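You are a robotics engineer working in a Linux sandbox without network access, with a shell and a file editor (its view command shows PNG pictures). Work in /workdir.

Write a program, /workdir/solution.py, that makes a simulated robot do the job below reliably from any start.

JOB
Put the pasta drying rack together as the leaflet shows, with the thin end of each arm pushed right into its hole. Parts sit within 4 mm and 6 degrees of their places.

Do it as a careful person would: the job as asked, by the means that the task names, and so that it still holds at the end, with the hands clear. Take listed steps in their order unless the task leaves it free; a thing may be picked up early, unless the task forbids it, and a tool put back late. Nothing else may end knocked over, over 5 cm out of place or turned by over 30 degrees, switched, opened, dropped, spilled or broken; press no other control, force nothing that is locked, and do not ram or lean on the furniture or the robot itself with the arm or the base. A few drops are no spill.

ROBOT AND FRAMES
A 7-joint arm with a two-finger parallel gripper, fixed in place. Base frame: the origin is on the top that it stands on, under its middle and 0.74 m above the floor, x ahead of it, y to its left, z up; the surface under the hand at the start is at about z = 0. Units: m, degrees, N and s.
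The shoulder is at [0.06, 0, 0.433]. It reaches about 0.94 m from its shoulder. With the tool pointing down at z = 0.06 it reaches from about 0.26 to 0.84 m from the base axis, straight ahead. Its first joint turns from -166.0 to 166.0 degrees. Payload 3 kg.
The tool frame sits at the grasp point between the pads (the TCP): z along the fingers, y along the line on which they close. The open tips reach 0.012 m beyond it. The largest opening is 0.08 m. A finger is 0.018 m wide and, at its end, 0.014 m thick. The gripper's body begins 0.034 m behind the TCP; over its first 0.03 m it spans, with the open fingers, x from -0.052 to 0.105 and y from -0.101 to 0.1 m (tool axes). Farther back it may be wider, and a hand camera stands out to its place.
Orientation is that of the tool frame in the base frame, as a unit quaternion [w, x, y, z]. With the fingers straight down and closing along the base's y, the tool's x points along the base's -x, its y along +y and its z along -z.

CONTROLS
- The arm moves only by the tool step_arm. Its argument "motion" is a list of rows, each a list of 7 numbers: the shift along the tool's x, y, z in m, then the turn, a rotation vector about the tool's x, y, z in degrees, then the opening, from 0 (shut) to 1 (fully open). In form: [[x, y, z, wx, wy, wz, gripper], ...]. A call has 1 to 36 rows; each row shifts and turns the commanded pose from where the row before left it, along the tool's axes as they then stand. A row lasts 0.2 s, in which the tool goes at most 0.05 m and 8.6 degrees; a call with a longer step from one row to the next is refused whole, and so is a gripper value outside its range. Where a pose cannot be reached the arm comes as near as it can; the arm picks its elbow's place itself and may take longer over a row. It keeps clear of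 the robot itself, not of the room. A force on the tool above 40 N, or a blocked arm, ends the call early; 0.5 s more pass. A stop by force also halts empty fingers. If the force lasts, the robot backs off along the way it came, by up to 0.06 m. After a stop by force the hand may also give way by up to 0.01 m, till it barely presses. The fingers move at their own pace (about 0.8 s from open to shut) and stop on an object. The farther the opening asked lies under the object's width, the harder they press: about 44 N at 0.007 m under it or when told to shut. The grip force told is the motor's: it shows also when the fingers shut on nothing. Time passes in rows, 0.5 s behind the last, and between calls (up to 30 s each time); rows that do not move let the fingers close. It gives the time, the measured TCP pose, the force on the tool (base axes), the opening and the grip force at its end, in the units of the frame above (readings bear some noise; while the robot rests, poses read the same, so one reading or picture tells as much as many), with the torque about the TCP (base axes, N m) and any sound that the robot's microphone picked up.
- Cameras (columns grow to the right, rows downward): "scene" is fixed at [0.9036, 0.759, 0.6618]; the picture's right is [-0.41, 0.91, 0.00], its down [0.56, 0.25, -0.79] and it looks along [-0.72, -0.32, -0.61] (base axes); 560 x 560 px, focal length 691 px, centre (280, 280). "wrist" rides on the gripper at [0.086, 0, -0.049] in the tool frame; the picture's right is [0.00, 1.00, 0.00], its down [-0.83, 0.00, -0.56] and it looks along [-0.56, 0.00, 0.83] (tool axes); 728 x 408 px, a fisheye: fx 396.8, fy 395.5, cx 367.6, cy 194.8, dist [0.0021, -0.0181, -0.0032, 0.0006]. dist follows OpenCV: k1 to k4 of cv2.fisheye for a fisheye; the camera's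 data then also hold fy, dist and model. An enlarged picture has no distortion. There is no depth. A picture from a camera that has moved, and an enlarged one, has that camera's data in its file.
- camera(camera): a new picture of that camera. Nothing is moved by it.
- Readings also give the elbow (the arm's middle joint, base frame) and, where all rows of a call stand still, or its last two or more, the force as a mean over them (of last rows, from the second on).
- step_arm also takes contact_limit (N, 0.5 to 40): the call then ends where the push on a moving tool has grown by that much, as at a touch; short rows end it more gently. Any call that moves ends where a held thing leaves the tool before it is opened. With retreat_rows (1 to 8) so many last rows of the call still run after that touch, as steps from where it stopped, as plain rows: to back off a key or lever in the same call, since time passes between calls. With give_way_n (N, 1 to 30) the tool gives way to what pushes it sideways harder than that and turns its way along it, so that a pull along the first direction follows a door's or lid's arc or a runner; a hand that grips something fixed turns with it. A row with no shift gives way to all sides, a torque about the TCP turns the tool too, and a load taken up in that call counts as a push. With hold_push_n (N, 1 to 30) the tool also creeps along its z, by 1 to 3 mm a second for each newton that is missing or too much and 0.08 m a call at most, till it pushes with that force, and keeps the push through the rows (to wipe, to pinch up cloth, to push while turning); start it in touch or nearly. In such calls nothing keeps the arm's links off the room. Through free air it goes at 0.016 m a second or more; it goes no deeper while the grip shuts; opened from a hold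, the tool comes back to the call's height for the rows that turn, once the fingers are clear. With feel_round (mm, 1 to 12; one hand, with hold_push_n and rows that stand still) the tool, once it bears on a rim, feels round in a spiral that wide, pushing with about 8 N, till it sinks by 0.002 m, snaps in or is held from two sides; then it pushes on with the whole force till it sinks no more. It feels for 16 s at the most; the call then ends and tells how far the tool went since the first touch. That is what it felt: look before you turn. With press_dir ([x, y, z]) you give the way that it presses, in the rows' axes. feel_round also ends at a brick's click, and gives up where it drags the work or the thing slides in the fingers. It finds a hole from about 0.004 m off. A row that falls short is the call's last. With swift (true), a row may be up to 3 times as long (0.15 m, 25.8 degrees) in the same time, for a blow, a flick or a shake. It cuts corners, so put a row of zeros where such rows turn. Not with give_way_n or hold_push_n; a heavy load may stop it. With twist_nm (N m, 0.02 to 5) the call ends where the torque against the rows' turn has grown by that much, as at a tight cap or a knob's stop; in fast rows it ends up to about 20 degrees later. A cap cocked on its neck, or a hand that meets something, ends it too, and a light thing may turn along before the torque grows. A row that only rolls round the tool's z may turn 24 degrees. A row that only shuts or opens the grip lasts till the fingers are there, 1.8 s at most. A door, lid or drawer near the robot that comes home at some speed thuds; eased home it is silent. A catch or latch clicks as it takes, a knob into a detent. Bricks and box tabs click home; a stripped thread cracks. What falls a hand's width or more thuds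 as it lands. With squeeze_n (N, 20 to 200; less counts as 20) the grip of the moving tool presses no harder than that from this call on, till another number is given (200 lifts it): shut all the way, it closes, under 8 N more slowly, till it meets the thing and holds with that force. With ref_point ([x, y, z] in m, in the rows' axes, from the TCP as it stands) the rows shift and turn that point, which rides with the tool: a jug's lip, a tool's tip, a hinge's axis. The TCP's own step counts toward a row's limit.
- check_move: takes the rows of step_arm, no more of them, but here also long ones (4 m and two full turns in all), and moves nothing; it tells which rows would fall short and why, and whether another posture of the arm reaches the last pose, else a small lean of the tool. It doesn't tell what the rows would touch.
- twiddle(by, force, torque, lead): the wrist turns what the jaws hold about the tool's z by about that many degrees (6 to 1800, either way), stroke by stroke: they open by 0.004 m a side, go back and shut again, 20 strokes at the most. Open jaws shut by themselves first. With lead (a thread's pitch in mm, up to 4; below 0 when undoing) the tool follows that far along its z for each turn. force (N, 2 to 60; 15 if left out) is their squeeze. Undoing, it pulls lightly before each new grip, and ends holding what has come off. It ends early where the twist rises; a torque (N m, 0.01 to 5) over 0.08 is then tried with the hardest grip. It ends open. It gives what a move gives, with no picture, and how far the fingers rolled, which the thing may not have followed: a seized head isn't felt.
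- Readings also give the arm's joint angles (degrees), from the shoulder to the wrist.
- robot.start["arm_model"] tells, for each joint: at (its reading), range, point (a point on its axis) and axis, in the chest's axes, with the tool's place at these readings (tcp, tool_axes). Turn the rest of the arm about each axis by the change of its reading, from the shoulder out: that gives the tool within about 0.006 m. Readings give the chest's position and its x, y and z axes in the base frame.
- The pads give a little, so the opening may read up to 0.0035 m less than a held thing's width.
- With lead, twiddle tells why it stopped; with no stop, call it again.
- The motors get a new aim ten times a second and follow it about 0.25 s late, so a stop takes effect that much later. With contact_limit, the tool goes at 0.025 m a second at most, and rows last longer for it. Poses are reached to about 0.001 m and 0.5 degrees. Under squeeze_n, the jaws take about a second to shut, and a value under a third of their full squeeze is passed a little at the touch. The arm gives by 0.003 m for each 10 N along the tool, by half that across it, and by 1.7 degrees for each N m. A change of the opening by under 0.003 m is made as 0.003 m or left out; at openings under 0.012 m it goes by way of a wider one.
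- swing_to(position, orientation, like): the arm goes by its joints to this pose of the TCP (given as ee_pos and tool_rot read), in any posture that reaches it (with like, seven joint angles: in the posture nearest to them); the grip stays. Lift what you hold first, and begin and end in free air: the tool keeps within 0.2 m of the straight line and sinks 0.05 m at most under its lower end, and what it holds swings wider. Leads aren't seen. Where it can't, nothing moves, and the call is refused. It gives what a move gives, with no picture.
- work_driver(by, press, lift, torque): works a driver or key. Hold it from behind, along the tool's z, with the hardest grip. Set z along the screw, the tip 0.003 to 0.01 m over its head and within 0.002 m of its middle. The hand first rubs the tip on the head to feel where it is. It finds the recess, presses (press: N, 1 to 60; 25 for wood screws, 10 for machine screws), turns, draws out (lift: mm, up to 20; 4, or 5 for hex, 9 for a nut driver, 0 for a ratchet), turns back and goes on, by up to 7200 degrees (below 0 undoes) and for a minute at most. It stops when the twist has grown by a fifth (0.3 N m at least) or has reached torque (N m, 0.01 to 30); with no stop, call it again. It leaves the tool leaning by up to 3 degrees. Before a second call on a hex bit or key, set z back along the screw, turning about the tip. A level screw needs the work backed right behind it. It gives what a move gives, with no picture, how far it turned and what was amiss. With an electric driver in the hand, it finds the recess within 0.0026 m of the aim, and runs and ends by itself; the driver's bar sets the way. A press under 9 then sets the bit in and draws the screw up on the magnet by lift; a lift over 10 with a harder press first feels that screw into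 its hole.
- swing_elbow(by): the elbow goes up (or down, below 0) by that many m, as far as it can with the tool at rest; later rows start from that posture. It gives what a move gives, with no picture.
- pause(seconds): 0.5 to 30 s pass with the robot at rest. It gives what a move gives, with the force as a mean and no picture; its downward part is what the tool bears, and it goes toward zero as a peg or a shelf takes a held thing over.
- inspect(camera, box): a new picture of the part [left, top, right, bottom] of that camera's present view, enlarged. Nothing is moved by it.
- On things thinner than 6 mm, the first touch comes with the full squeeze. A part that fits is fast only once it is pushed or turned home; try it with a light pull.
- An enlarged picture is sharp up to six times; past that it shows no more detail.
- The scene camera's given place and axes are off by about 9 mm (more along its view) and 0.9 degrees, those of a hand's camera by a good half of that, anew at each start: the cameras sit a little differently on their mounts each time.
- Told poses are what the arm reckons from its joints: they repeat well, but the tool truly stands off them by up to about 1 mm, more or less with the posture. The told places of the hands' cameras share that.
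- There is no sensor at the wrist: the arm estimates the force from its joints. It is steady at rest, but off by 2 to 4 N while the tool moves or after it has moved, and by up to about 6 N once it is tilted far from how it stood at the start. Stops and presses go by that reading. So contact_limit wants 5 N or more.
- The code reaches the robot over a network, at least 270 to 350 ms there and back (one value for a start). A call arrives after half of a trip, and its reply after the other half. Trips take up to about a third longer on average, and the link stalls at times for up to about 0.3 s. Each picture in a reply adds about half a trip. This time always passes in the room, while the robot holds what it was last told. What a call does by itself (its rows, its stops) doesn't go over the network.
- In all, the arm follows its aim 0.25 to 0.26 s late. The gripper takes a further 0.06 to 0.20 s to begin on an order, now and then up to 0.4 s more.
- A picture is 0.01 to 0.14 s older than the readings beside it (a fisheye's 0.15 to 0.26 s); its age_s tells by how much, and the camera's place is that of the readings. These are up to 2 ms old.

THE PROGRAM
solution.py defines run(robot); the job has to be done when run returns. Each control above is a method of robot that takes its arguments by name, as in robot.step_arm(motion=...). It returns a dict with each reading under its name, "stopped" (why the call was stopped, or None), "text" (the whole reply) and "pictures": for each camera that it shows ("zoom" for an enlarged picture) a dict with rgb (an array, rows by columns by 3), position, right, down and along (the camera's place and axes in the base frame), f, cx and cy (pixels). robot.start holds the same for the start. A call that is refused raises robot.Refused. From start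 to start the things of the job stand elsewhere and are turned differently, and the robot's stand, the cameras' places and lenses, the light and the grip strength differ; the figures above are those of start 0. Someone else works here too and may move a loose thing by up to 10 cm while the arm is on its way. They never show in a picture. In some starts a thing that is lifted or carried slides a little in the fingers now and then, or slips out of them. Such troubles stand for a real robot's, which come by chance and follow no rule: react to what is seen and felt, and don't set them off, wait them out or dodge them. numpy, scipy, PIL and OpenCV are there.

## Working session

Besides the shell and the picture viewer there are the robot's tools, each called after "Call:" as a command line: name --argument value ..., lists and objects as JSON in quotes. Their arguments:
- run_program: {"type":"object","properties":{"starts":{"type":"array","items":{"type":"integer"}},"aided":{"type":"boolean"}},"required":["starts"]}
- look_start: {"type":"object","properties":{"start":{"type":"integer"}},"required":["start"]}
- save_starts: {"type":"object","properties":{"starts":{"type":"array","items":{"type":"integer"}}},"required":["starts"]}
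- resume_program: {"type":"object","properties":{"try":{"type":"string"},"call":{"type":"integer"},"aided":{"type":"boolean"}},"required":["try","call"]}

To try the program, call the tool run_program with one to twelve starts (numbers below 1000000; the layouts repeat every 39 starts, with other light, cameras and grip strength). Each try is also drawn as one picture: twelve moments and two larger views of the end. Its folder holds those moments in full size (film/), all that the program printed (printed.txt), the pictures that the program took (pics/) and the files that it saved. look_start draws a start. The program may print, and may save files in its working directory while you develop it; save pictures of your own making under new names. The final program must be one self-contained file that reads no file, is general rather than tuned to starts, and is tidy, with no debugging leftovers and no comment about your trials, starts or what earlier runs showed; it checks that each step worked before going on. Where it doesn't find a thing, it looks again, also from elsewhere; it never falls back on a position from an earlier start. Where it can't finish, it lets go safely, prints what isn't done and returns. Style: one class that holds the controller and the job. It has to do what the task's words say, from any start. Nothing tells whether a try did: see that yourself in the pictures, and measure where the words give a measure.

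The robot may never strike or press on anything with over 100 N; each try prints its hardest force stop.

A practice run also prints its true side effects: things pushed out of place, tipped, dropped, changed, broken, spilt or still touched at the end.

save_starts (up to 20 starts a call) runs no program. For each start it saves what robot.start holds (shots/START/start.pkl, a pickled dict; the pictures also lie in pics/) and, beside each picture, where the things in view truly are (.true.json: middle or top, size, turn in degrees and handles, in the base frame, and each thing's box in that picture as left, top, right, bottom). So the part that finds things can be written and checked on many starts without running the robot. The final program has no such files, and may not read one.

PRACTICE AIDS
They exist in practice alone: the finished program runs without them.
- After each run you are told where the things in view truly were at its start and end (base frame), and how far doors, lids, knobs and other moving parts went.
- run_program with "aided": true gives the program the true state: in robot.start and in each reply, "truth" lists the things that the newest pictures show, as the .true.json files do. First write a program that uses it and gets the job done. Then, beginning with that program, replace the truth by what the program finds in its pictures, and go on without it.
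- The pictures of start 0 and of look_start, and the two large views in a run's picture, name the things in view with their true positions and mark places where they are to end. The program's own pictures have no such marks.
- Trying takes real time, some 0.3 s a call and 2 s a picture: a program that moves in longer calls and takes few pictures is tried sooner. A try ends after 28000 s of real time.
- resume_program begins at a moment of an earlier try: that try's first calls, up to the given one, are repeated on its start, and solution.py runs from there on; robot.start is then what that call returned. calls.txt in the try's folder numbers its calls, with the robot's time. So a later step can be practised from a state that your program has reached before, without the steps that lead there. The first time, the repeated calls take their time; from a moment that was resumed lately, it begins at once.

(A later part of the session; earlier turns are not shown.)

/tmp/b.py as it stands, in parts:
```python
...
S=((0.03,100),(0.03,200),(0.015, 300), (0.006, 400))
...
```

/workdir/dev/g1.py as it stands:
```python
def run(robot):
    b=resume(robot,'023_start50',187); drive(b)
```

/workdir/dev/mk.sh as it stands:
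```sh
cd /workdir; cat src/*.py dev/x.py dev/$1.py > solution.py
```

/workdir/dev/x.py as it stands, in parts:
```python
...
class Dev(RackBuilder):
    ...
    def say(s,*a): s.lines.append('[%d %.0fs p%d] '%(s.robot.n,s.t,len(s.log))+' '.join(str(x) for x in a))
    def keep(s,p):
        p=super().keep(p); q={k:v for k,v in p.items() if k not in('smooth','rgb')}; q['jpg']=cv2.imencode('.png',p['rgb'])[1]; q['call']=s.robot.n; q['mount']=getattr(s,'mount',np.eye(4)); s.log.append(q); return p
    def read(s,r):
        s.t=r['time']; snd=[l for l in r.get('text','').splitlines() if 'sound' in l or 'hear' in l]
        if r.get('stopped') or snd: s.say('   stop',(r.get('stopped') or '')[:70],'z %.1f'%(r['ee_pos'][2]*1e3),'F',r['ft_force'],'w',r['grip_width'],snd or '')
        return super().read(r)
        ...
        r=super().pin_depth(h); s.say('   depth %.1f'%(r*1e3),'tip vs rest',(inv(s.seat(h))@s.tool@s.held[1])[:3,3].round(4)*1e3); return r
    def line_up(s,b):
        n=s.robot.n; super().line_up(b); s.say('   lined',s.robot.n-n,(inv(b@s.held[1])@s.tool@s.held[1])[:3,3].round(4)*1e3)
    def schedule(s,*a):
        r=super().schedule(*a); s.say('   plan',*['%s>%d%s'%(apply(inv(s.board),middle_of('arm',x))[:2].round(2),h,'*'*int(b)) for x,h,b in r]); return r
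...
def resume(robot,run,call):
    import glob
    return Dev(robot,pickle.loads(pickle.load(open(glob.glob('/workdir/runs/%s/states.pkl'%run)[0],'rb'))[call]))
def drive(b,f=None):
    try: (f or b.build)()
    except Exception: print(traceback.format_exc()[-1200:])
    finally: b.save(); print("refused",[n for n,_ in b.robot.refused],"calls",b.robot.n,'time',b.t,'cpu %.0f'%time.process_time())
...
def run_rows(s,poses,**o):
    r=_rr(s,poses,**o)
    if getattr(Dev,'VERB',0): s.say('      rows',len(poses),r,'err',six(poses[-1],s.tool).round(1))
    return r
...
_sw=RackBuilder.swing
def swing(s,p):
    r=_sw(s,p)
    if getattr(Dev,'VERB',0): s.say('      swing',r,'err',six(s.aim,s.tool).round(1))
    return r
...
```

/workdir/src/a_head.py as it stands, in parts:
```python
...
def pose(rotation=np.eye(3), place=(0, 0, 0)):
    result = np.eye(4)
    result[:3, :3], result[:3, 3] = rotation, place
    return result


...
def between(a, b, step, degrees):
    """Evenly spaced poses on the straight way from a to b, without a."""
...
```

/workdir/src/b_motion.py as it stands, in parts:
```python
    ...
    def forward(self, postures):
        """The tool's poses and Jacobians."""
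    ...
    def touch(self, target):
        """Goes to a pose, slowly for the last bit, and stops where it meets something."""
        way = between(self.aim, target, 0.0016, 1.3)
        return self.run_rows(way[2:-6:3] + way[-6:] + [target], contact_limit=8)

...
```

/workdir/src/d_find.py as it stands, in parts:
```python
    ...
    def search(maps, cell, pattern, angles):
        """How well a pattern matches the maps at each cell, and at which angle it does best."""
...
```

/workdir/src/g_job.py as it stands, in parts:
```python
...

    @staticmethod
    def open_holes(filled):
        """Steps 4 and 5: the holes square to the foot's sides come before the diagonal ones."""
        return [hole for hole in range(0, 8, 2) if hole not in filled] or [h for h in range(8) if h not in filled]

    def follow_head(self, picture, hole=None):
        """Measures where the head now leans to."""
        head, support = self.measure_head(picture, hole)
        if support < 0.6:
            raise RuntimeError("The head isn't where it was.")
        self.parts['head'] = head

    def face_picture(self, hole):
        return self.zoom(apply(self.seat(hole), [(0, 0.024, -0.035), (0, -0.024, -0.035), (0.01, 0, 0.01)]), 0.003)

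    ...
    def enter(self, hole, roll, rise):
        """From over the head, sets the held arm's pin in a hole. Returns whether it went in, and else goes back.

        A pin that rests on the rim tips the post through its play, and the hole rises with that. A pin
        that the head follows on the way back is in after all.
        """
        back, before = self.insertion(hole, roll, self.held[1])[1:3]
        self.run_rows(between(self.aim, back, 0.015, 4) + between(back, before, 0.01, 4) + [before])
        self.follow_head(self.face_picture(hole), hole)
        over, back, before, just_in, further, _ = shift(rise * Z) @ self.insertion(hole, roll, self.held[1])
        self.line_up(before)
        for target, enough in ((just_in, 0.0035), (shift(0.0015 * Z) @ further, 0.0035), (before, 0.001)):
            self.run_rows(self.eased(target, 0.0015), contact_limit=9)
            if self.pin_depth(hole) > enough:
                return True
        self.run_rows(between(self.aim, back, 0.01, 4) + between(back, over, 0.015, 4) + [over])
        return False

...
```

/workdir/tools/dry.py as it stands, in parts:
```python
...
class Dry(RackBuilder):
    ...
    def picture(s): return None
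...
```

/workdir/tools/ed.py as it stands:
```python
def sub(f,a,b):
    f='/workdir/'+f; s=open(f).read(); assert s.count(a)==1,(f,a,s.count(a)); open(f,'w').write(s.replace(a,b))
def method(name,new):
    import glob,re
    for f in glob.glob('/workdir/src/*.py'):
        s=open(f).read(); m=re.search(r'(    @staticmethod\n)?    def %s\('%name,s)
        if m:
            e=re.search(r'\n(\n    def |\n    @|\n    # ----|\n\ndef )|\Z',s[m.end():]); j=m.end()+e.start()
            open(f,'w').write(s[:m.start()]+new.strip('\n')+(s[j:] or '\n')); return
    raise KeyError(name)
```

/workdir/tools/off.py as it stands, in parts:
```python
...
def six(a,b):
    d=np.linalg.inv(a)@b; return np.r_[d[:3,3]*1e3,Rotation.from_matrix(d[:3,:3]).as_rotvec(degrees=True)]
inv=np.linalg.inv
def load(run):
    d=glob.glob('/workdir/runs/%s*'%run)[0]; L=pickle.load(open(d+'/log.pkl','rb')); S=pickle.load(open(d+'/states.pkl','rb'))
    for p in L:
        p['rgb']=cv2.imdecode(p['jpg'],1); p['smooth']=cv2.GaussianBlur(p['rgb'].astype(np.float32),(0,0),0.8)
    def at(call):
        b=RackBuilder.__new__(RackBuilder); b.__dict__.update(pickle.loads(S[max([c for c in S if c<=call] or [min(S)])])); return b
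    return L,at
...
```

Call:
resume_program --try "023_start50" --call 187

```text
start 50: the program ran to its end; ended at 466 s after 29 calls; force stops 0; side effects: dr arm5 is still touched; picture: runs/028_start50/film.png
truly, at the start (base frame, m): rack foot middle [0.565, 0.221, 0.029], turned -139.0 degrees; rack post middle [0.795, 0.215, 0.025], turned -55.0 degrees; rack head middle [0.642, 0.05, 0.036], turned -60.0 degrees; rack arm middle [0.677, 0.312, 0.029], turned 131.0 degrees; rack arm middle [0.711, 0.341, 0.029], turned 131.0 degrees; rack arm middle [0.746, 0.37, 0.029], turned 131.0 degrees; rack arm middle [0.78, 0.4, 0.029], turned 131.0 degrees; rack arm middle [0.458, 0.122, 0.029], turned 131.0 degrees; rack arm middle [0.424, 0.093, 0.029], turned 131.0 degrees; rack arm middle [0.39, 0.063, 0.029], turned 131.0 degrees; rack arm middle [0.355, 0.034, 0.029], turned 131.0 degrees; drying rack board middle [0.597, 0.183, 0.014], turned -139.0 degrees; green t-shirt middle [0.666, -0.158, 0.032], its own corners (two of the hem, then the upper outer ends) [[0.607, -0.106, 0.001], [0.664, -0.151, 0.001], [0.632, -0.263, 0.001], [0.682, -0.065, 0.001]], the middle of its top edge [0.71, -0.233, 0.005], 21% lying open; drying rack leaflet middle [0.94, 0.12, 0.133], turned -135.0 degrees
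truly, at the end (base frame, m): rack foot middle [0.564, 0.221, 0.029], turned -139.0 degrees; rack post middle [0.565, 0.221, 0.136], turned 131.0 degrees; rack head middle [0.565, 0.221, 0.25], turned -50.0 degrees; rack arm middle [0.501, 0.295, 0.262], turned 131.0 degrees; rack arm middle [0.628, 0.147, 0.262], turned -50.0 degrees; rack arm middle [0.566, 0.503, 0.005], turned 176.0 degrees; rack arm middle [0.338, 0.302, 0.005], turned 86.0 degrees; rack arm middle [0.639, 0.285, 0.262], turned 41.0 degrees; rack arm middle [0.473, 0.143, 0.27], turned -139.0 degrees; rack arm middle [0.389, 0.063, 0.029], turned 131.0 degrees; rack arm middle [0.355, 0.034, 0.029], turned 131.0 degrees; drying rack board middle [0.597, 0.183, 0.014], turned -139.0 degrees; green t-shirt middle [0.666, -0.158, 0.032], its own corners (two of the hem, then the upper outer ends) [[0.607, -0.106, 0.001], [0.664, -0.151, 0.001], [0.632, -0.263, 0.001], [0.682, -0.065, 0.001]], the middle of its top edge [0.71, -0.233, 0.005], 21% lying open
refused [] calls 216 time 465.8 cpu 2
```

```bash
cd /workdir && cat runs/028*/trace.txt
```

```text
[188 435s p0]       swing True err [ 0.3  0.5 -0.5 -0.1  0.1  0.3]
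[189 437s p0]       swing True err [0.3 0.  0.  0.  0.1 0.2]
[190 437s p1] inspect False [ 0.  0.  0.  0. -0. -0.] [-0.03  1.19  0.46  0.19  0.08  0.16] [-0.09 -0.16 -0.25  0.01 -0.05 -0.05]
[191 437s p2] camera False [ 0.  0.  0.  0. -0. -0.] [-0.01  1.19  0.37  0.18  0.07  0.17] [-0.09 -0.16 -0.25  0.01 -0.05 -0.05]
[192 440s p2] pause [-0.16  0.12 -0.23 -0.02 -0.    0.11]
[193 442s p2]       rows 9 True err [ 0.   0.2 -0.3  0.1 -0.  -0.2]
[194 442s p3] inspect False [ 0. -0. -0.  0. -0. -0.] [-0.04  1.16  0.18  0.2   0.19  0.08] [-0.51 -0.11  0.12  0.06 -0.02  0.01]
[195 442s p4] camera False [ 0. -0. -0.  0. -0. -0.] [-0.03  1.16  0.19  0.2   0.19  0.08] [-0.51 -0.11  0.12  0.06 -0.02  0.01]
[196 445s p4] pause [ 0. -0. -0.  0. -0. -0.]
[197 448s p4]       rows 11 True err [-0.   0.   0.1  0.1 -0.  -0.2]
[198 448s p5] inspect False [ 0.  0. -0.  0. -0. -0.] [0.22 1.12 0.24 0.19 0.17 0.1 ] [-0.54 -0.22  0.17  0.06 -0.01  0.01]
[199 448s p6] camera False [ 0.  0. -0.  0. -0. -0.] [0.22 1.11 0.24 0.19 0.17 0.1 ] [-0.54 -0.22  0.17  0.06 -0.01  0.01]
[200 450s p6] pause [-0.28 -0.25  0.2   0.   -0.   -0.  ]
[201 452s p6]       rows 2 True err [ 0.1  0.5 -0.6  0.1 -0.  -0.2]
[202 452s p7] inspect False [ 0. -0. -0.  0. -0. -0.] [0.21 1.39 0.39 0.19 0.19 0.09] [-0.02  0.02  0.05  0.05  0.06  0.01]
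[203 452s p8] camera False [ 0. -0. -0.  0. -0. -0.] [0.14 1.33 0.36 0.19 0.18 0.09] [-0.02  0.02  0.05  0.05  0.06  0.01]
[204 454s p8] pause [ 0.07 -0.07  0.    0.   -0.   -0.  ]
[205 456s p8]       rows 2 True err [ 0.6  0.3 -0.3  0.1 -0.  -0.2]
[206 456s p9] inspect False [ 0.  0.  0.  0. -0. -0.] [0.09 1.02 0.49 0.2  0.17 0.08] [-0.4   0.18  0.1   0.04  0.04  0.  ]
[207 456s p10] camera False [ 0.  0.  0.  0. -0. -0.] [0.11 1.04 0.39 0.2  0.17 0.08] [-0.4   0.18  0.1   0.04  0.04  0.  ]
[208 458s p10] pause [ 0.  0.  0.  0. -0. -0.]
[209 459s p10]       rows 2 True err [ 0.   0.7 -0.6  0.1 -0.  -0.2]
[210 459s p11] inspect False [ 0.  0. -0.  0. -0. -0.] [0.3  0.92 0.55 0.18 0.19 0.1 ] [ 0.04 -0.19  0.02  0.05  0.06  0.01]
[211 459s p12] camera False [ 0.  0. -0.  0. -0. -0.] [0.23 0.85 0.52 0.19 0.19 0.1 ] [ 0.04 -0.19  0.02  0.05  0.06  0.01]
[212 462s p12] pause [ 0.07 -0.07  0.    0.   -0.   -0.  ]
[213 463s p12]       rows 2 True err [ 0.   0.  -0.6  0.1 -0.  -0.2]
[214 463s p13] inspect False [ 0. -0. -0.  0. -0. -0.] [0.21 1.5  0.11 0.2  0.19 0.09] [-0.49  0.14  0.37  0.08 -0.01  0.11]
[215 463s p14] camera False [ 0. -0. -0.  0. -0. -0.] [0.19 1.49 0.2  0.2  0.18 0.09] [-0.49  0.14  0.37  0.08 -0.01  0.11]
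[216 466s p14] pause [ 0. -0. -0.  0. -0. -0.]
```

```bash
cd /workdir && python3 - <<'EOF'
exec(open('tools/off.py').read())
for d in sorted(glob.glob('runs/02[23]_*')):
    L=pickle.load(open(d+'/log.pkl','rb')); S=pickle.load(open(d+'/states.pkl','rb')); E=[]
    for p in L:
        if p['call'] in S and p['mounted'] and ('dist' in p or p['f']!=691):
            s=pickle.loads(S[p['call']]); e=six(s['tool'],p['frame']@inv(s['wrist']))
            if abs(e).max()<10: E.append(e)
    E=np.array(E); print(d[5:],len(E),'mean',E.mean(0).round(2),'sd',E.std(0).round(2),'wrist',s['wrist'][:3,3].round(4))
EOF
```

```text
022_start25 14 mean [ 0.5  -0.33  0.37  0.    0.09 -0.03] sd [0.33 0.35 0.27 0.07 0.06 0.07] wrist [ 0.086  0.    -0.05 ]
022_start39 14 mean [ 0.37 -0.46  0.16 -0.03  0.02 -0.01] sd [0.36 0.32 0.31 0.04 0.04 0.06] wrist [ 0.086  0.001 -0.05 ]
022_start42 18 mean [ 0.19  0.26  0.11 -0.08  0.01 -0.04] sd [0.49 0.36 0.3  0.09 0.16 0.1 ] wrist [ 0.086 -0.    -0.05 ]
022_start49 12 mean [ 0.07 -0.52  0.02  0.02 -0.02  0.02] sd [0.46 0.35 0.27 0.04 0.06 0.04] wrist [ 0.086  0.001 -0.05 ]
022_start51 18 mean [ 0.74  0.33 -0.16  0.14 -0.    0.03] sd [0.32 0.25 0.16 0.08 0.07 0.05] wrist [ 0.086 -0.    -0.049]
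022_start73 13 mean [-0.27  0.44 -0.12 -0.07  0.    0.01] sd [0.46 0.48 0.37 0.07 0.08 0.06] wrist [ 0.086 -0.001 -0.05 ]
023_start40 12 mean [ 0.4   0.05 -0.07  0.01 -0.01 -0.01] sd [0.41 0.34 0.17 0.05 0.06 0.06] wrist [ 0.086 -0.    -0.05 ]
023_start41 8 mean [ 0.65 -0.58  0.26  0.02 -0.02 -0.01] sd [0.35 0.48 0.27 0.05 0.05 0.03] wrist [ 0.086  0.001 -0.05 ]
023_start44 13 mean [ 0.84  0.26  0.11 -0.03 -0.03  0.03] sd [0.45 0.47 0.18 0.08 0.05 0.05] wrist [ 0.085 -0.    -0.05 ]
023_start45 13 mean [0.78 0.08 0.26 0.01 0.01 0.03] sd [0.49 0.37 0.17 0.06 0.08 0.04] wrist [ 0.085 -0.    -0.05 ]
023_start46 27 mean [ 0.06 -0.02  0.22 -0.04  0.04 -0.01] sd [0.15 0.15 0.16 0.05 0.04 0.05] wrist [ 0.086 -0.001 -0.05 ]
023_start47 3 mean [ 0.75 -0.18 -0.38 -0.05 -0.06 -0.08] sd [0.85 0.35 0.37 0.07 0.11 0.06] wrist [ 0.086  0.001 -0.05 ]
023_start50 14 mean [0.69 0.66 0.21 0.14 0.06 0.05] sd [0.56 0.62 0.27 0.08 0.09 0.06] wrist [ 0.082 -0.001 -0.044]
023_start52 3 mean [ 0.37  0.17  0.21 -0.03  0.01  0.04] sd [0.26 0.12 0.25 0.02 0.07 0.04] wrist [ 0.086 -0.    -0.05 ]
023_start53 16 mean [ 0.64 -0.09  0.13 -0.04 -0.1   0.03] sd [0.36 0.46 0.18 0.09 0.09 0.03] wrist [ 0.086  0.    -0.05 ]
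023_start54 3 mean [ 0.36 -0.43 -0.03  0.02 -0.08 -0.07] sd [0.32 0.33 0.04 0.03 0.06 0.08] wrist [ 0.086  0.    -0.05 ]
023_start55 20 mean [-0.29  0.42  0.05 -0.04 -0.06  0.07] sd [0.34 0.35 0.26 0.04 0.06 0.07] wrist [ 0.086 -0.001 -0.05 ]
023_start56 15 mean [-0.15  0.64 -0.   -0.02 -0.05  0.02] sd [0.37 0.39 0.14 0.06 0.05 0.04] wrist [ 0.086 -0.001 -0.05 ]
```

```bash
cd /workdir && grep -n "hand_in\|mounted\|self.lens\|\['frame'\]" src/*.py dev/x.py | cut -c1-170
```

```text
src/a_head.py:231:        self.lens = self.keep(robot.start['pictures']['wrist'])
src/a_head.py:232:        self.wrist = np.linalg.inv(self.tool) @ self.lens['frame']
src/c_vision.py:8:        return dict(picture, frame=frame, smooth=smooth, width=self.width, load=self.held, mounted=True)
src/c_vision.py:16:        pixels = self.project(self.lens, seen)
src/c_vision.py:17:        size = np.array(self.lens['rgb'].shape[1::-1])
src/c_vision.py:18:        reach = np.ptp(np.clip(pixels, 0, size), axis=0).max() / 2 + border * self.lens['f'] / seen[:, 2].mean()
src/c_vision.py:26:        return picture['frame'] @ self.mount if picture['mounted'] else picture['frame']
src/c_vision.py:28:    def hand_in(self, picture):
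src/c_vision.py:29:        return picture['frame'] @ np.linalg.inv(self.wrist)
src/c_vision.py:48:        if picture['mounted']:
src/c_vision.py:50:                frame = self.hand_in(picture) @ shift(0, side * (picture['width'] / 2 + y), z)
src/c_vision.py:54:                boxes += self.boxes([(kind, self.hand_in(picture) @ grip)], 0.001)
src/c_vision.py:147:                row[:, -1] = -np.c_[slope, np.cross(seen, slope)] * picture['mounted']
src/e_stock.py:8:                picture = dict(self.keep(self.robot.camera(camera='scene')['pictures']['scene']), mounted=False)
src/f_hands.py:110:        (kind, grip), hand = self.held, self.hand_in(picture)
```

```bash
cd /workdir && cat > /tmp/e.py <<'EOF'
exec(open('tools/ed.py').read())
method('keep','''
    @staticmethod
    def camera_pose(picture):
        return pose(np.column_stack([picture[key] for key in ('right', 'down', 'along')]), picture['position'])

    def keep(self, picture, mounted=True):
        """Adds the camera's pose, the hand's state and a smoothed copy to a picture.

        The wrist camera's pose is derived from the tool's, so that what is seen agrees with what is commanded.
        """
        frame = self.tool @ self.wrist if mounted else self.camera_pose(picture)
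        smooth = cv2.GaussianBlur(picture['rgb'].astype(np.float32), (0, 0), 0.8)
        return dict(picture, frame=frame, smooth=smooth, width=self.width, load=self.held, mounted=mounted)
''')
sub('src/a_head.py',"""        self.lens = self.keep(robot.start['pictures']['wrist'])
        self.wrist = np.linalg.inv(self.tool) @ self.lens['frame']""","""        self.lens = robot.start['pictures']['wrist']
        self.wrist = np.linalg.inv(self.tool) @ self.camera_pose(self.lens)""")
sub('src/e_stock.py',"dict(self.keep(self.robot.camera(camera='scene')['pictures']['scene']), mounted=False)","self.keep(self.robot.camera(camera='scene')['pictures']['scene'], mounted=False)")
method('line_up','')
sub('src/g_job.py',"        self.line_up(before)\n","")
sub('dev/x.py',"""    def line_up(s,b):
        n=s.robot.n; super().line_up(b); s.say('   lined',s.robot.n-n,(inv(b@s.held[1])@s.tool@s.held[1])[:3,3].round(4)*1e3)
""","")
sub('dev/x.py',"""    def keep(s,p):
        p=super().keep(p);""","""    def keep(s,p,mounted=True):
        p=super().keep(p,mounted);""")
EOF
python3 /tmp/e.py; sed -n '/def insertion/,/def mount_arm/p' src/g_job.py; sed -i 's/023_start50/023_start55/; s/187/147/' dev/g1.py; sh dev/mk.sh g1; grep -n "mount_arm\|entered\|SETBACK" runs/023_start55/trace.txt | head -40
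```

```text
    def insertion(self, hole, roll, grip):
        """The tool's poses with an arm's tip over the head, drawn back, before the hole, just in, further and past home."""
        return [shift(rise * Z) @ self.seat(hole, ENTRY_SLOPE, PIN - depth) @ turn(Z, roll) @ np.linalg.inv(grip)
                for depth, rise in ((0.042, 0.03), (-0.01, 0.03), (-0.007, 0), (0.007, 0), (0.011, 0), (PIN + 0.007, 0))]



    def mount_arm(self):
6:[12 30s p6] SETBACK The post isn't where it was.
56:[77 167s p19] mount_arm
61:[83 180s p21]    entered True
77:[103 225s p25] mount_arm
82:[109 237s p27]    entered True
91:[120 263s p29] mount_arm
96:[126 275s p31]    entered True
112:[147 323s p35] mount_arm
117:[157 345s p37]    entered False
122:[162 358s p39]    entered False
127:[167 372s p41]    entered False
128:[167 372s p41] SETBACK The arm didn't find its hole.
145:[183 423s p47] mount_arm
150:[188 435s p49]    entered True
176:[226 531s p55] mount_arm
181:[232 543s p57]    entered True
195:[248 582s p60] mount_arm
200:[255 597s p62]    entered True
209:[267 625s p64] mount_arm
214:[275 647s p66]    entered True
223:[287 678s p68] mount_arm
228:[294 694s p70]    entered True
```

```bash
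cd /workdir && python3 - <<'EOF'
import re
f='src/g_job.py'; s=open(f).read(); s=s.replace("PIN + 0.007, 0))]\n\n\n\n","PIN + 0.007, 0))]\n\n"); open(f,'w').write(s)
EOF
sh dev/mk.sh full
```

```text
(no output)
```

Call:
run_program --starts '[41,46,47,52,54,55]' --aided true

```text
start 41: the program ran to its end; ended at 534 s after 224 calls; force stops 0; side effects: none; picture: runs/029_start41/film.png
truly, at the start (base frame, m): rack foot middle [0.566, 0.203, 0.029], turned -1.0 degrees; rack post middle [0.4, 0.362, 0.025], turned 87.0 degrees; rack head middle [0.72, 0.366, 0.036], turned 145.0 degrees; rack arm middle [0.422, 0.211, 0.029], turned -91.0 degrees; rack arm middle [0.377, 0.212, 0.029], turned -91.0 degrees; rack arm middle [0.332, 0.213, 0.029], turned -91.0 degrees; rack arm middle [0.287, 0.214, 0.029], turned -91.0 degrees; rack arm middle [0.712, 0.205, 0.029], turned -91.0 degrees; rack arm middle [0.757, 0.204, 0.029], turned -91.0 degrees; rack arm middle [0.802, 0.203, 0.029], turned -91.0 degrees; rack arm middle [0.847, 0.202, 0.029], turned -91.0 degrees; drying rack leaflet middle [0.25, 0.53, 0.133], turned 0.0 degrees; drying rack board middle [0.567, 0.253, 0.014], turned -1.0 degrees
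truly, at the end (base frame, m): rack foot middle [0.567, 0.203, 0.029], turned -1.0 degrees; rack post middle [0.567, 0.203, 0.136], turned 89.0 degrees; rack head middle [0.567, 0.203, 0.25], turned 179.0 degrees; rack arm middle [0.468, 0.206, 0.262], turned 179.0 degrees; rack arm middle [0.494, 0.138, 0.262], turned -138.0 degrees; rack arm middle [0.499, 0.274, 0.262], turned 134.0 degrees; rack arm middle [0.637, 0.271, 0.262], turned 44.0 degrees; rack arm middle [0.567, 0.301, 0.262], turned 90.0 degrees; rack arm middle [0.664, 0.202, 0.262], turned -1.0 degrees; rack arm middle [0.563, 0.106, 0.262], turned -92.0 degrees; rack arm middle [0.634, 0.132, 0.262], turned -47.0 degrees; drying rack board middle [0.568, 0.253, 0.014], turned -1.0 degrees
The rack is put together.
refused [] calls 224 time 533.2 cpu 95

start 46: the program ran to its end; ended at 502 s after 218 calls; force stops 0; side effects: none; picture: runs/029_start46/film.png
truly, at the start (base frame, m): rack foot middle [0.199, -0.514, 0.029], turned -86.0 degrees; rack post middle [0.364, -0.333, 0.025], turned -3.0 degrees; rack head middle [0.385, -0.503, 0.036], turned -84.0 degrees; rack arm middle [0.214, -0.359, 0.029], turned -180.0 degrees; rack arm middle [0.214, -0.314, 0.029], turned -180.0 degrees; rack arm middle [0.213, -0.269, 0.029], turned -180.0 degrees; rack arm middle [0.213, -0.224, 0.029], turned -180.0 degrees; rack arm middle [0.215, -0.649, 0.029], turned -180.0 degrees; rack arm middle [0.216, -0.694, 0.029], turned -180.0 degrees; rack arm middle [0.216, -0.739, 0.029], turned -180.0 degrees; rack arm middle [0.216, -0.784, 0.029], turned -180.0 degrees
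truly, at the end (base frame, m): rack foot middle [0.199, -0.514, 0.029], turned -86.0 degrees; rack post middle [0.199, -0.514, 0.136], turned 4.0 degrees; rack head middle [0.198, -0.514, 0.25], turned -86.0 degrees; rack arm middle [0.274, -0.577, 0.262], turned -40.0 degrees; rack arm middle [0.263, -0.44, 0.262], turned 49.0 degrees; rack arm middle [0.124, -0.45, 0.263], turned 140.0 degrees; rack arm middle [0.135, -0.588, 0.262], turned -130.0 degrees; rack arm middle [0.209, -0.611, 0.262], turned -84.0 degrees; rack arm middle [0.101, -0.52, 0.262], turned -176.0 degrees; rack arm middle [0.192, -0.416, 0.262], turned 94.0 degrees; rack arm middle [0.297, -0.505, 0.262], turned 5.0 degrees; drying rack board middle [0.26, -0.503, 0.014], turned -90.0 degrees
The rack is put together.
refused [] calls 218 time 501.2 cpu 88

start 47: the program ran to its end; ended at 569 s after 244 calls; force stops 0; side effects: none; picture: runs/029_start47/film.png
truly, at the start (base frame, m): rack foot middle [0.54, 0.096, 0.029], turned 3.0 degrees; rack post middle [0.361, 0.241, 0.025], turned 87.0 degrees; rack head middle [0.561, 0.261, 0.036], turned -81.0 degrees; rack arm middle [0.396, 0.092, 0.029], turned -87.0 degrees; rack arm middle [0.351, 0.09, 0.029], turned -87.0 degrees; rack arm middle [0.306, 0.087, 0.029], turned -87.0 degrees; rack arm middle [0.261, 0.084, 0.029], turned -87.0 degrees; rack arm middle [0.685, 0.109, 0.029], turned -87.0 degrees; rack arm middle [0.73, 0.112, 0.029], turned -87.0 degrees; rack arm middle [0.775, 0.115, 0.029], turned -87.0 degrees; rack arm middle [0.82, 0.117, 0.029], turned -87.0 degrees; drying rack board middle [0.537, 0.146, 0.014], turned 3.0 degrees; drying rack leaflet middle [0.3, 0.43, 0.133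], turned 0.0 degrees; green t-shirt middle [0.691, 0.433, 0.032], its own corners (two of the hem, then the upper outer ends) [[0.696, 0.354, 0.001], [0.687, 0.426, 0.001], [0.789, 0.482, 0.001], [0.614, 0.378, 0.001]], the middle of its top edge [0.713, 0.517, 0.005], 21% lying open
truly, at the end (base frame, m): rack foot middle [0.54, 0.096, 0.029], turned 3.0 degrees; rack post middle [0.54, 0.096, 0.136], turned 94.0 degrees; rack head middle [0.541, 0.096, 0.25], turned -86.0 degrees; rack arm middle [0.535, 0.194, 0.262], turned 94.0 degrees; rack arm middle [0.547, -0.002, 0.262], turned -86.0 degrees; rack arm middle [0.605, 0.169, 0.262], turned 48.0 degrees; rack arm middle [0.466, 0.159, 0.262], turned 140.0 degrees; rack arm middle [0.614, 0.031, 0.262], turned -42.0 degrees; rack arm middle [0.443, 0.09, 0.262], turned -177.0 degrees; rack arm middle [0.638, 0.101, 0.262], turned 4.0 degrees; rack arm middle [0.474, 0.024, 0.262], turned -133.0 degrees; drying rack board middle [0.537, 0.146, 0.014], turned 3.0 degrees
The rack is put together.
refused [17, 17, 17] calls 241 time 568.2 cpu 113

start 52: the program ran to its end; ended at 606 s after 256 calls; force stops 1, the hardest at 40 N; side effects: none; picture: runs/029_start52/film.png
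truly, at the start (base frame, m): rack foot middle [0.146, -0.491, 0.029], turned -89.0 degrees; rack post middle [0.299, -0.32, 0.025], turned -5.0 degrees; rack head middle [0.306, -0.547, 0.036], turned 117.0 degrees; rack arm middle [0.149, -0.347, 0.029], turned -179.0 degrees; rack arm middle [0.149, -0.302, 0.029], turned -179.0 degrees; rack arm middle [0.149, -0.257, 0.029], turned -179.0 degrees; rack arm middle [0.148, -0.212, 0.029], turned -179.0 degrees; rack arm middle [0.152, -0.637, 0.029], turned -179.0 degrees; rack arm middle [0.153, -0.682, 0.029], turned -179.0 degrees; rack arm middle [0.153, -0.727, 0.029], turned -179.0 degrees; rack arm middle [0.154, -0.772, 0.029], turned -179.0 degrees; drying rack leaflet middle [0.482, -0.234, 0.133], turned -90.0 degrees; drying rack board middle [0.196, -0.491, 0.014], turned -89.0 degrees; green t-shirt middle [0.483, -0.641, 0.032], its own corners (two of the hem, then the upper outer ends) [[0.404, -0.645, 0.001], [0.476, -0.637, 0.001], [0.532, -0.739, 0.001], [0.428, -0.564, 0.001]], the middle of its top edge [0.567, -0.663, 0.005], 21% lying open
truly, at the end (base frame, m): rack foot middle [0.146, -0.491, 0.029], turned -89.0 degrees; rack post middle [0.146, -0.491, 0.136], turned 91.0 degrees; rack head middle [0.146, -0.491, 0.25], turned 91.0 degrees; rack arm middle [0.244, -0.491, 0.262], turned 0.0 degrees; rack arm middle [0.145, -0.393, 0.262], turned 91.0 degrees; rack arm middle [0.076, -0.422, 0.262], turned 135.0 degrees; rack arm middle [0.216, -0.559, 0.262], turned -45.0 degrees; rack arm middle [0.078, -0.561, 0.262], turned -134.0 degrees; rack arm middle [0.048, -0.492, 0.262], turned -179.0 degrees; rack arm middle [0.146, -0.589, 0.262], turned -90.0 degrees; rack arm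 middle [0.215, -0.421, 0.262], turned 45.0 degrees; drying rack board middle [0.196, -0.491, 0.014], turned -89.0 degrees
The rack is put together.
refused [] calls 256 time 605.6 cpu 117

start 54: the program ran to its end; ended at 590 s after 259 calls; force stops 0; side effects: none; picture: runs/029_start54/film.png
truly, at the start (base frame, m): rack foot middle [0.453, 0.195, 0.029], turned -2.0 degrees; rack post middle [0.288, 0.355, 0.025], turned 88.0 degrees; rack head middle [0.631, 0.37, 0.036], turned 146.0 degrees; rack arm middle [0.309, 0.204, 0.029], turned -92.0 degrees; rack arm middle [0.264, 0.206, 0.029], turned -92.0 degrees; rack arm middle [0.219, 0.207, 0.029], turned -92.0 degrees; rack arm middle [0.174, 0.209, 0.029], turned -92.0 degrees; rack arm middle [0.598, 0.195, 0.029], turned -92.0 degrees; rack arm middle [0.643, 0.193, 0.029], turned -92.0 degrees; rack arm middle [0.688, 0.192, 0.029], turned -92.0 degrees; rack arm middle [0.733, 0.19, 0.029], turned -92.0 degrees; drying rack leaflet middle [0.25, 0.53, 0.133], turned 0.0 degrees; drying rack board middle [0.454, 0.245, 0.014], turned -2.0 degrees
truly, at the end (base frame, m): rack foot middle [0.453, 0.195, 0.029], turned -2.0 degrees; rack post middle [0.453, 0.195, 0.136], turned 88.0 degrees; rack head middle [0.452, 0.194, 0.25], turned 178.0 degrees; rack arm middle [0.355, 0.2, 0.262], turned 177.0 degrees; rack arm middle [0.388, 0.267, 0.262], turned 131.0 degrees; rack arm middle [0.519, 0.122, 0.262], turned -47.0 degrees; rack arm middle [0.381, 0.128, 0.262], turned -137.0 degrees; rack arm middle [0.55, 0.189, 0.262], turned -3.0 degrees; rack arm middle [0.448, 0.097, 0.262], turned -92.0 degrees; rack arm middle [0.457, 0.292, 0.262], turned 87.0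 degrees; rack arm middle [0.526, 0.259, 0.262], turned 41.0 degrees; drying rack board middle [0.454, 0.245, 0.014], turned -2.0 degrees; drying rack leaflet middle [0.25, 0.53, 0.133], turned 0.0 degrees
The rack is put together.
refused [17, 17, 17, 17, 17] calls 254 time 589.5 cpu 113

start 55: the program ran to its end; ended at 588 s after 240 calls; force stops 0; side effects: none; picture: runs/029_start55/film.png
truly, at the start (base frame, m): rack foot middle [0.472, -0.183, 0.029], turned -44.0 degrees; rack post middle [0.46, 0.046, 0.025], turned 40.0 degrees; rack head middle [0.639, -0.103, 0.036], turned 104.0 degrees; rack arm middle [0.373, -0.079, 0.029], turned -134.0 degrees; rack arm middle [0.341, -0.047, 0.029], turned -134.0 degrees; rack arm middle [0.309, -0.016, 0.029], turned -134.0 degrees; rack arm middle [0.276, 0.016, 0.029], turned -134.0 degrees; rack arm middle [0.58, -0.282, 0.029], turned -134.0 degrees; rack arm middle [0.612, -0.313, 0.029], turned -134.0 degrees; rack arm middle [0.644, -0.345, 0.029], turned -134.0 degrees; rack arm middle [0.676, -0.376, 0.029], turned -134.0 degrees; drying rack leaflet middle [0.551, 0.198, 0.133], turned -45.0 degrees; drying rack board middle [0.507, -0.148, 0.014], turned -44.0 degrees
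truly, at the end (base frame, m): rack foot middle [0.472, -0.184, 0.029], turned -44.0 degrees; rack post middle [0.472, -0.183, 0.136], turned 136.0 degrees; rack head middle [0.472, -0.184, 0.25], turned 46.0 degrees; rack arm middle [0.54, -0.112, 0.262], turned 46.0 degrees; rack arm middle [0.374, -0.182, 0.262], turned 179.0 degrees; rack arm middle [0.473, -0.086, 0.262], turned 89.0 degrees; rack arm middle [0.57, -0.182, 0.262], turned 1.0 degrees; rack arm middle [0.473, -0.282, 0.262], turned -90.0 degrees; rack arm middle [0.404, -0.253, 0.262], turned -135.0 degrees; rack arm middle [0.402, -0.115, 0.262], turned 135.0 degrees; rack arm middle [0.542, -0.252, 0.262], turned -44.0 degrees; drying rack board middle [0.507, -0.148, 0.014], turned -44.0 degrees
[11] The post isn't where it was.
The rack is put together.
refused [] calls 240 time 587.7 cpu 131
```

```bash
cd /workdir && cat > tools/sm.py <<'EOF'
import glob,re,sys
for run in sorted(sum([glob.glob('runs/%s*'%a) for a in sys.argv[1:]],[])):
    T=open(run+'/trace.txt').read().splitlines(); out=[]; ev=[]
    for l in T:
        t=l.split('] ',1)[-1].split()
        if not t: continue
        if t[0]=='enter': out.append(' |'+t[1])
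        elif t[0]=='depth': out.append(' %.0f'%float(t[1]))
        elif t[0]=='entered': out.append('+' if t[1]=='True' else 'X')
        elif t[0]=='push_again': out.append(' AGAIN'+t[1])
        elif t[0]=='set_aside': out.append(' ~')
        elif t[0]=='press_on': out.append(' P')
        elif t[0]=='SETBACK' or t[0]=='REFUSED': ev.append(l[:150])
        elif t[0]=='stop' and not re.search('contact|touch',l): ev.append(l[:170])
    print(run[5:],''.join(out))
    for e in dict.fromkeys(ev): print('     ',e)
EOF
python3 tools/sm.py 029
```

```text
029_start41  P P ~ |4 8+ 17 |6 8+ 17 |2 7+ 18 |0 8+ 17 |3 8+ 17 |5 7+ 20 |1 7+ 17 |7 7+ 17
      [22 53s p7]    stop stopped in row 21: the force on the tool changed by as much as was ask z 159.4 F [1.4, 2.5, 0.7] w 0.0257 
      [41 90s p10]    stop stopped in row 21: the force on the tool changed by as much as was ask z 257.6 F [-0.5, -0.4, -0.3] w 0.0578 
029_start46  P P P |2 8+ 16 |6 6+ 16 |4 8+ 17 |0 2 10+ 16 |1 8+ 18 |7 7+ 17 |3 8+ 19 |5 6+ 19
      [23 52s p7]    stop stopped in row 10: the force on the tool changed by as much as was ask z 179.2 F [0.5, -2.4, 1.8] w 0.0256 
      [26 59s p7]    stop stopped in row 21: the force on the tool changed by as much as was ask z 157.8 F [0.6, -1.0, 1.8] w 0.0256 
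      [44 94s p10]    stop stopped in row 10: the force on the tool changed by as much as was ask z 280.3 F [1.5, 2.0, 0.6] w 0.0578 
      [50 107s p11]    stop stopped in row 22: the force on the tool changed by as much as was ask z 256.8 F [0.3, 1.2, 2.6] w 0.0578 
029_start47  P P P ~ ~ |2 7+ 17 |6 7+ 17 |4 9+ 18 |0 6+ 17 |1 6+ 18 |3 7+ 20 |5 7+ 17 |7 7+ 16
      [23 56s p7]    stop stopped in row 20: the force on the tool changed by as much as was ask z 160.7 F [-1.3, -3.1, 1.9] w 0.0257 
      [41 91s p10]    stop stopped in row 10: the force on the tool changed by as much as was ask z 280.7 F [-1.0, -1.4, 2.7] w 0.0577 
      [47 104s p11]    stop stopped in row 22: the force on the tool changed by as much as was ask z 256.7 F [-0.9, 1.4, 1.5] w 0.0577 
      REFUSED 17 it found no way there; nothing moved
029_start52  P P P ~ ~ ~ |6 11+ 17 |0 7+ 17 |2 7+ 17 |4 8+ 18 |7 7+ 17 |1 8+ 17 |3 7+ 17 |5 7+ 16
      [21 55s p7]    stop stopped in row 21: the force on the tool changed by as much as was ask z 159.2 F [-1.7, -0.6, 3.5] w 0.0258 
      [39 91s p10]    stop stopped in row 11: the force on the tool changed by as much as was ask z 280.6 F [1.8, -0.3, 1.0] w 0.0578 
      [45 104s p11]    stop stopped in row 22: the force on the tool changed by as much as was ask z 256.7 F [1.5, 0.1, 0.4] w 0.0578 
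      [90 218s p18]    stop stopped in row 9: the force on the tool changed by as much as was aske z 15.4 F [0.1, -1.3, 2.2] w 0.0085 
      [177 417s p43]    stop stopped in row 16: the force on the tool passed its limit at 40 N (the z 15.2 F [1.4, 1.1, 0.3] w 0.0216 
029_start54  P P ~ ~ ~ |2 7+ 17 |4 8+ 19 |6 7+ 17 |0 7+ 17 |1 7+ 16 |3 8+ 17 |7 6+ 17 |5 7+ 18
      [23 54s p7]    stop stopped in row 21: the force on the tool changed by as much as was ask z 159.9 F [-2.6, 1.4, 0.5] w 0.0258 
      [41 92s p10]    stop stopped in row 21: the force on the tool changed by as much as was ask z 256.9 F [0.1, 0.1, 2.0] w 0.0578 
      REFUSED 17 it found no way there; nothing moved
029_start55  P P ~ |2 8+ 17 |6 7+ 17 |4 8+ 18 |0 8+ 17 |1 7+ 18 |3 7+ 18 |5 8+ 20 |7 6+ 17
      [11 28s p5] SETBACK The post isn't where it was.
      [31 72s p11]    stop stopped in row 21: the force on the tool changed by as much as was ask z 145.1 F [-0.9, 0.2, 2.1] w 0.0257 
      [49 110s p14]    stop stopped in row 22: the force on the tool changed by as much as was ask z 256.5 F [-0.3, -1.6, 1.1] w 0.0578 
```

```bash
cd /workdir && grep -n -B12 -A12 "passed its limit" runs/029_start52/trace.txt | cut -c1-220; sed -n 172,180p runs/029_start52/calls.txt; sed -n 1,22p runs/029_start54/trace.txt | cut -c1-200;  sed -n 12,22p runs/029_start54/calls.txt
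```

```text
115-[166 391s p40]    fit measure_head head 1.90 [0. 0. 0. 0. 0. 0.]
116-[166 391s p40]    depth 8.0 tip vs rest [-0.5 -0.  -9.6]
117-[166 391s p40]    entered True
118-[166 391s p40] push_home 4
119-[168 396s p41]    fit measure_head head 1.37 [ 0.   0.   0.  -0.  -0.   0.1]
120-[168 396s p41]    depth 17.7 tip vs rest [-0.4 -0.8  4.9]
121-[171 401s p42]    fit measure_head head 1.50 [-0.  0.  0.  0.  0. -0.]
122-[171 401s p42]    arm 4 out 0.0 sup 0.98
123-[171 401s p42]    plan [ 0.09 -0.34]>7 [-0.13 -0.34]>1 [-0.23 -0.05]>5 [-0.23 -0.2 ]>3
124-[171 401s p42] take_hold arm
125-[175 411s p43]    fit look_closely arm 0.86 [-0.  -0.4 -1.9 -0.1  0.  -0. ]
126-[175 411s p43]    fit look_closely arm 0.86 [-0.  0. -0. -0.  0. -0.]
127:[177 417s p43]    stop stopped in row 16: the force on the tool passed its limit at 40 N (the z 15.2 F [1.4, 1.1, 0.3] w 0.0216 
128-[178 419s p43]    held True 0.0088 [63.  0. 32.  0. 72.  0.] [ 0.09 -0.34  0.01]
129-[179 421s p43] mount_arm
130-[183 432s p44]    fit measure_load arm 0.99 [ 0.7  0.1  0.4 -0.   1.5 -0. ]
131-[183 432s p44]    fit measure_head head 0.83 [-0.  0. -0.  0.  0.  0.]
132-[183 432s p44] enter 7 0 0
133-[185 435s p45]    fit measure_head head 1.29 [-0.  0.  0.  0.  0. -0.]
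134-[187 441s p46]    fit measure_head head 1.28 [ 0.  0.  0. -0. -0. -0.]
135-[187 441s p46]    depth 6.9 tip vs rest [ -0.7   0.1 -10.6]
136-[187 441s p46]    entered True
137-[187 441s p46] push_home 7
138-[189 447s p47]    fit measure_head head 1.40 [-0.   0.   0.1 -0.  -0.  -0. ]
139-[189 447s p47]    depth 16.7 tip vs rest [-0.  -0.2  4.2]
172 406.9 s swing_to
173 409.2 s swing_to
174 410.9 s swing_to
175 411.3 s camera
176 413.2 s step_arm
177 417.2 s step_arm
178 418.7 s step_arm
179 420.6 s step_arm
180 423.8 s swing_to
[0 0s p0] take_stock
[8 13s p4]    stock ['foot', 'post', 'head'] 8 fixed set() set() mount [-0.8 -4.7  0.7  0.1 -0.1 -0.2]
[8 13s p4] take_hold post
[11 26s p5]    fit look_closely post 0.90 [ 0.  -0.3  0.  -0.1 -0.   0. ]
[14 33s p5]    held True 0.0258 [19.  0. 15.  0. 66.  0.] [-0.17  0.1   0.03]
[15 35s p5] mount_post
[17 38s p6]    fit measure_load post 0.93 [ 0.4  0.8  0.  -0.1  0.2  0. ]
[17 38s p6]    fit mount_post foot 0.96 [-0.  -0.1  0.1  0.   0.  -0.1]
[21 47s p7]    fit measure_load post 0.97 [ 0.2  0.1  0.  -0.1  0.2  0. ]
[21 47s p7] press_on
[23 54s p7]    stop stopped in row 21: the force on the tool changed by as much as was ask z 159.9 F [-2.6, 1.4, 0.5] w 0.0258 
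[26 59s p7] check_rack
[30 66s p8]    fit measure_head head 0.14 [ 1.8 -0.   0.   0.  -0.   0.1]
[30 66s p8]    fit measure_post post 0.99 [-0.4  0.6 -0.1 -0.   0.1 -0. ]
[30 66s p8] take_hold head
[33 72s p9]    fit look_closely head 0.91 [-0.3  0.1  0.3  0.   0.  -0.2]
[36 80s p9]    held True 0.0578 [  0.   0.  31. 180.   0.  -0.] [0.17 0.13 0.04]
[37 82s p9] mount_head
[39 84s p10]    fit measure_load head 0.93 [-0.4 -0.1 -0.5 -0.1  0.2 -0.1]
[39 84s p10]    fit measure_post post 0.92 [-0.4  0.9  0.1 -0.   0.1 -0.1]
[39 84s p10] press_on
[41 92s p10]    stop stopped in row 21: the force on the tool changed by as much as was ask z 256.9 F [0.1, 0.1, 2.0] w 0.0578 
12 27.4 s step_arm
13 31.4 s step_arm
14 33.0 s step_arm
15 34.8 s step_arm
16 37.8 s swing_to
17 38.1 s camera
18 43.0 s swing_to
19 45.2 s swing_to
20 47.1 s swing_to
21 47.4 s inspect
22 49.5 s step_arm
```

```bash
cd /workdir && cat > /tmp/e.py <<'EOF'
exec(open('tools/ed.py').read())
sub('src/b_motion.py',"""        way = between(self.aim, target, 0.0016, 1.3)
        return self.run_rows(way[2:-6:3] + way[-6:] + [target], contact_limit=8)""","""        way = between(self.aim, target, 0.001, 1)
        return self.run_rows(way[3:-7:4] + way[-7:] + [target], contact_limit=8)""")
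sub('dev/x.py',"""    r=_sw(s,p)
""","""    n=len(s.robot.refused); q=s.joints.copy(); r=_sw(s,p)
    if len(s.robot.refused)>n: s.say('   refusedswing',np.degrees(q).round(),np.degrees(p).round(),s.tool[:3,3].round(3),s.forward(p[None])[0][0][:3,3].round(3))
""")
EOF
python3 /tmp/e.py; cat > dev/g2.py <<'EOF'
def run(robot):
    Dev.VERB=1
    b=resume(robot,'029_start54',15); print(np.degrees(b.limits))
    drive(b,b.advance)
EOF
sh dev/mk.sh g2
```

```text
(no output)
```

Call:
resume_program --try "029_start54" --call 15

```text
start 54: the program ran to its end; ended at 66 s after 20 calls; force stops 0; side effects: none; picture: runs/030_start54/film.png
truly, at the start (base frame, m): rack foot middle [0.453, 0.195, 0.029], turned -2.0 degrees; rack post middle [0.288, 0.355, 0.025], turned 88.0 degrees; rack head middle [0.631, 0.37, 0.036], turned 146.0 degrees; rack arm middle [0.309, 0.204, 0.029], turned -92.0 degrees; rack arm middle [0.264, 0.206, 0.029], turned -92.0 degrees; rack arm middle [0.219, 0.207, 0.029], turned -92.0 degrees; rack arm middle [0.174, 0.209, 0.029], turned -92.0 degrees; rack arm middle [0.598, 0.195, 0.029], turned -92.0 degrees; rack arm middle [0.643, 0.193, 0.029], turned -92.0 degrees; rack arm middle [0.688, 0.192, 0.029], turned -92.0 degrees; rack arm middle [0.733, 0.19, 0.029], turned -92.0 degrees; drying rack leaflet middle [0.25, 0.53, 0.133], turned 0.0 degrees; drying rack board middle [0.454, 0.245, 0.014], turned -2.0 degrees
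truly, at the end (base frame, m): rack foot middle [0.453, 0.195, 0.029], turned -2.0 degrees; rack post middle [0.453, 0.195, 0.136], turned 88.0 degrees; rack head middle [0.631, 0.37, 0.036], turned 146.0 degrees; rack arm middle [0.309, 0.204, 0.029], turned -92.0 degrees; rack arm middle [0.264, 0.206, 0.029], turned -92.0 degrees; rack arm middle [0.219, 0.207, 0.029], turned -92.0 degrees; rack arm middle [0.174, 0.209, 0.029], turned -92.0 degrees; rack arm middle [0.598, 0.195, 0.029], turned -92.0 degrees; rack arm middle [0.643, 0.193, 0.029], turned -92.0 degrees; rack arm middle [0.688, 0.192, 0.029], turned -92.0 degrees; rack arm middle [0.733, 0.19, 0.029], turned -92.0 degrees; drying rack board middle [0.454, 0.245, 0.014], turned -2.0 degrees; green t-shirt middle [0.641, 0.533, 0.032], its own corners (two of the hem, then the upper outer ends) [[0.645, 0.454, 0.001], [0.637, 0.526, 0.001], [0.739, 0.582, 0.001], [0.564, 0.478, 0.001]], the middle of its top edge [0.663, 0.617, 0.005], 21% lying open; drying rack leaflet middle [0.25, 0.53, 0.133], turned 0.0 degrees
[[-164.  164.]
 [ -99.   99.]
 [-164.  164.]
 [   6.  174.]
 [-164.  164.]
 [ -33.  179.]
 [-209.  119.]]
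refused [17, 17, 17, 17, 17] calls 30 time 65.3 cpu 4
```

```bash
cd /workdir && cat runs/030*/trace.txt
```

```text
[15 35s p0] mount_post
[16 37s p0]       swing True err [ 0.2  0.2 -0.8  0.1 -0.3 -0.1]
[17 37s p1]    fit measure_load post 0.93 [ 0.4  0.8  0.  -0.1  0.2  0. ]
[17 37s p1]    fit mount_post foot 0.93 [-0.1  0.5  0.2  0.   0.  -0. ]
[17 37s p1]    refusedswing [ 12.  17.   2. 128.  23.  59.  29.] [  12.   38.    5.  100.   16.  105. -165.] [0.5  0.17 0.22] [0.46 0.2  0.23]
[17 37s p1]       swing False err [ 0.2  0.2 -0.8  0.1 -0.3 -0.1]
[17 37s p1]    refusedswing [ 12.  17.   2. 128.  23.  59.  29.] [ -12.   44.   33.  101.    4.  102. -153.] [0.5  0.17 0.22] [0.46 0.2  0.23]
[17 37s p1]       swing False err [ 0.2  0.2 -0.8  0.1 -0.3 -0.1]
[17 37s p1]    refusedswing [ 12.  17.   2. 128.  23.  59.  29.] [  34.   40.  -19.   99.   25.  109. -174.] [0.5  0.17 0.22] [0.46 0.2  0.23]
[17 37s p1]       swing False err [ 0.2  0.2 -0.8  0.1 -0.3 -0.1]
[17 37s p1]    refusedswing [ 12.  17.   2. 128.  23.  59.  29.] [  -3.   12.    9.  148.   87.   63. -158.] [0.5  0.17 0.22] [0.45 0.19 0.23]
[17 37s p1]       swing False err [ 0.2  0.2 -0.8  0.1 -0.3 -0.1]
[17 37s p1]    refusedswing [ 12.  17.   2. 128.  23.  59.  29.] [ -28.   14.   33.  148.   85.   58. -157.] [0.5  0.17 0.22] [0.45 0.19 0.23]
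[17 37s p1]       swing False err [ 0.2  0.2 -0.8  0.1 -0.3 -0.1]
[18 42s p1]       swing True err [ 0.3 -0.4  0.2  0.  -0.   0.2]
[19 44s p1]       swing True err [ 0.4 -0.1  0.2  0.1  0.   0.1]
[19 44s p1]       swing True err [ 0.4 -0.1  0.2  0.1  0.   0.1]
[20 46s p1]       swing True err [-0.6  0.  -0.1  0.1 -0.  -0.3]
[21 46s p2]    fit measure_load post 0.97 [ 0.2  0.1  0.  -0.1  0.1  0. ]
[21 46s p2] press_on
[22 48s p2]       rows 5 True err [-0.1  0.3  0.3 -0.1 -0.  -0.2]
[23 53s p2]    stop stopped in row 21: the force on the tool changed by as much as was ask z 159.6 F [-4.0, 1.4, 1.6] w 0.0258 
[23 53s p2]       rows 25 False err [-11.2  -0.1  -4.8  -0.1  -0.   -0.2]
[24 54s p2]       rows 2 True err [ 0.   0.1 -0.  -0.   0.  -0. ]
[25 56s p2]       rows 2 True err [ 0.   0.1 -0.  -0.   0.  -0. ]
[26 58s p2]       rows 5 True err [-0.3  0.  -0.3 -0.   0.  -0. ]
[26 58s p2] check_rack
[27 61s p2]       swing True err [ 0.2  0.5  0.3 -0.1 -0.1  0. ]
[28 63s p2]       swing True err [ 0.2  0.4  0.3 -0.  -0.3 -0. ]
[29 65s p2]       swing True err [ 0.1 -0.   0.2 -0.1 -0.2 -0. ]
[30 65s p3]    fit measure_head head 0.17 [ 1.7  0.  -0.  -0.  -0.   0. ]
[30 65s p3]    fit measure_post post 0.99 [-0.  -0.1 -0.1 -0.   0.1  0.1]
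REFUSED 17 it found no way there; nothing moved
REFUSED 17 it found no way there; nothing moved
REFUSED 17 it found no way there; nothing moved
REFUSED 17 it found no way there; nothing moved
REFUSED 17 it found no way there; nothing moved
```

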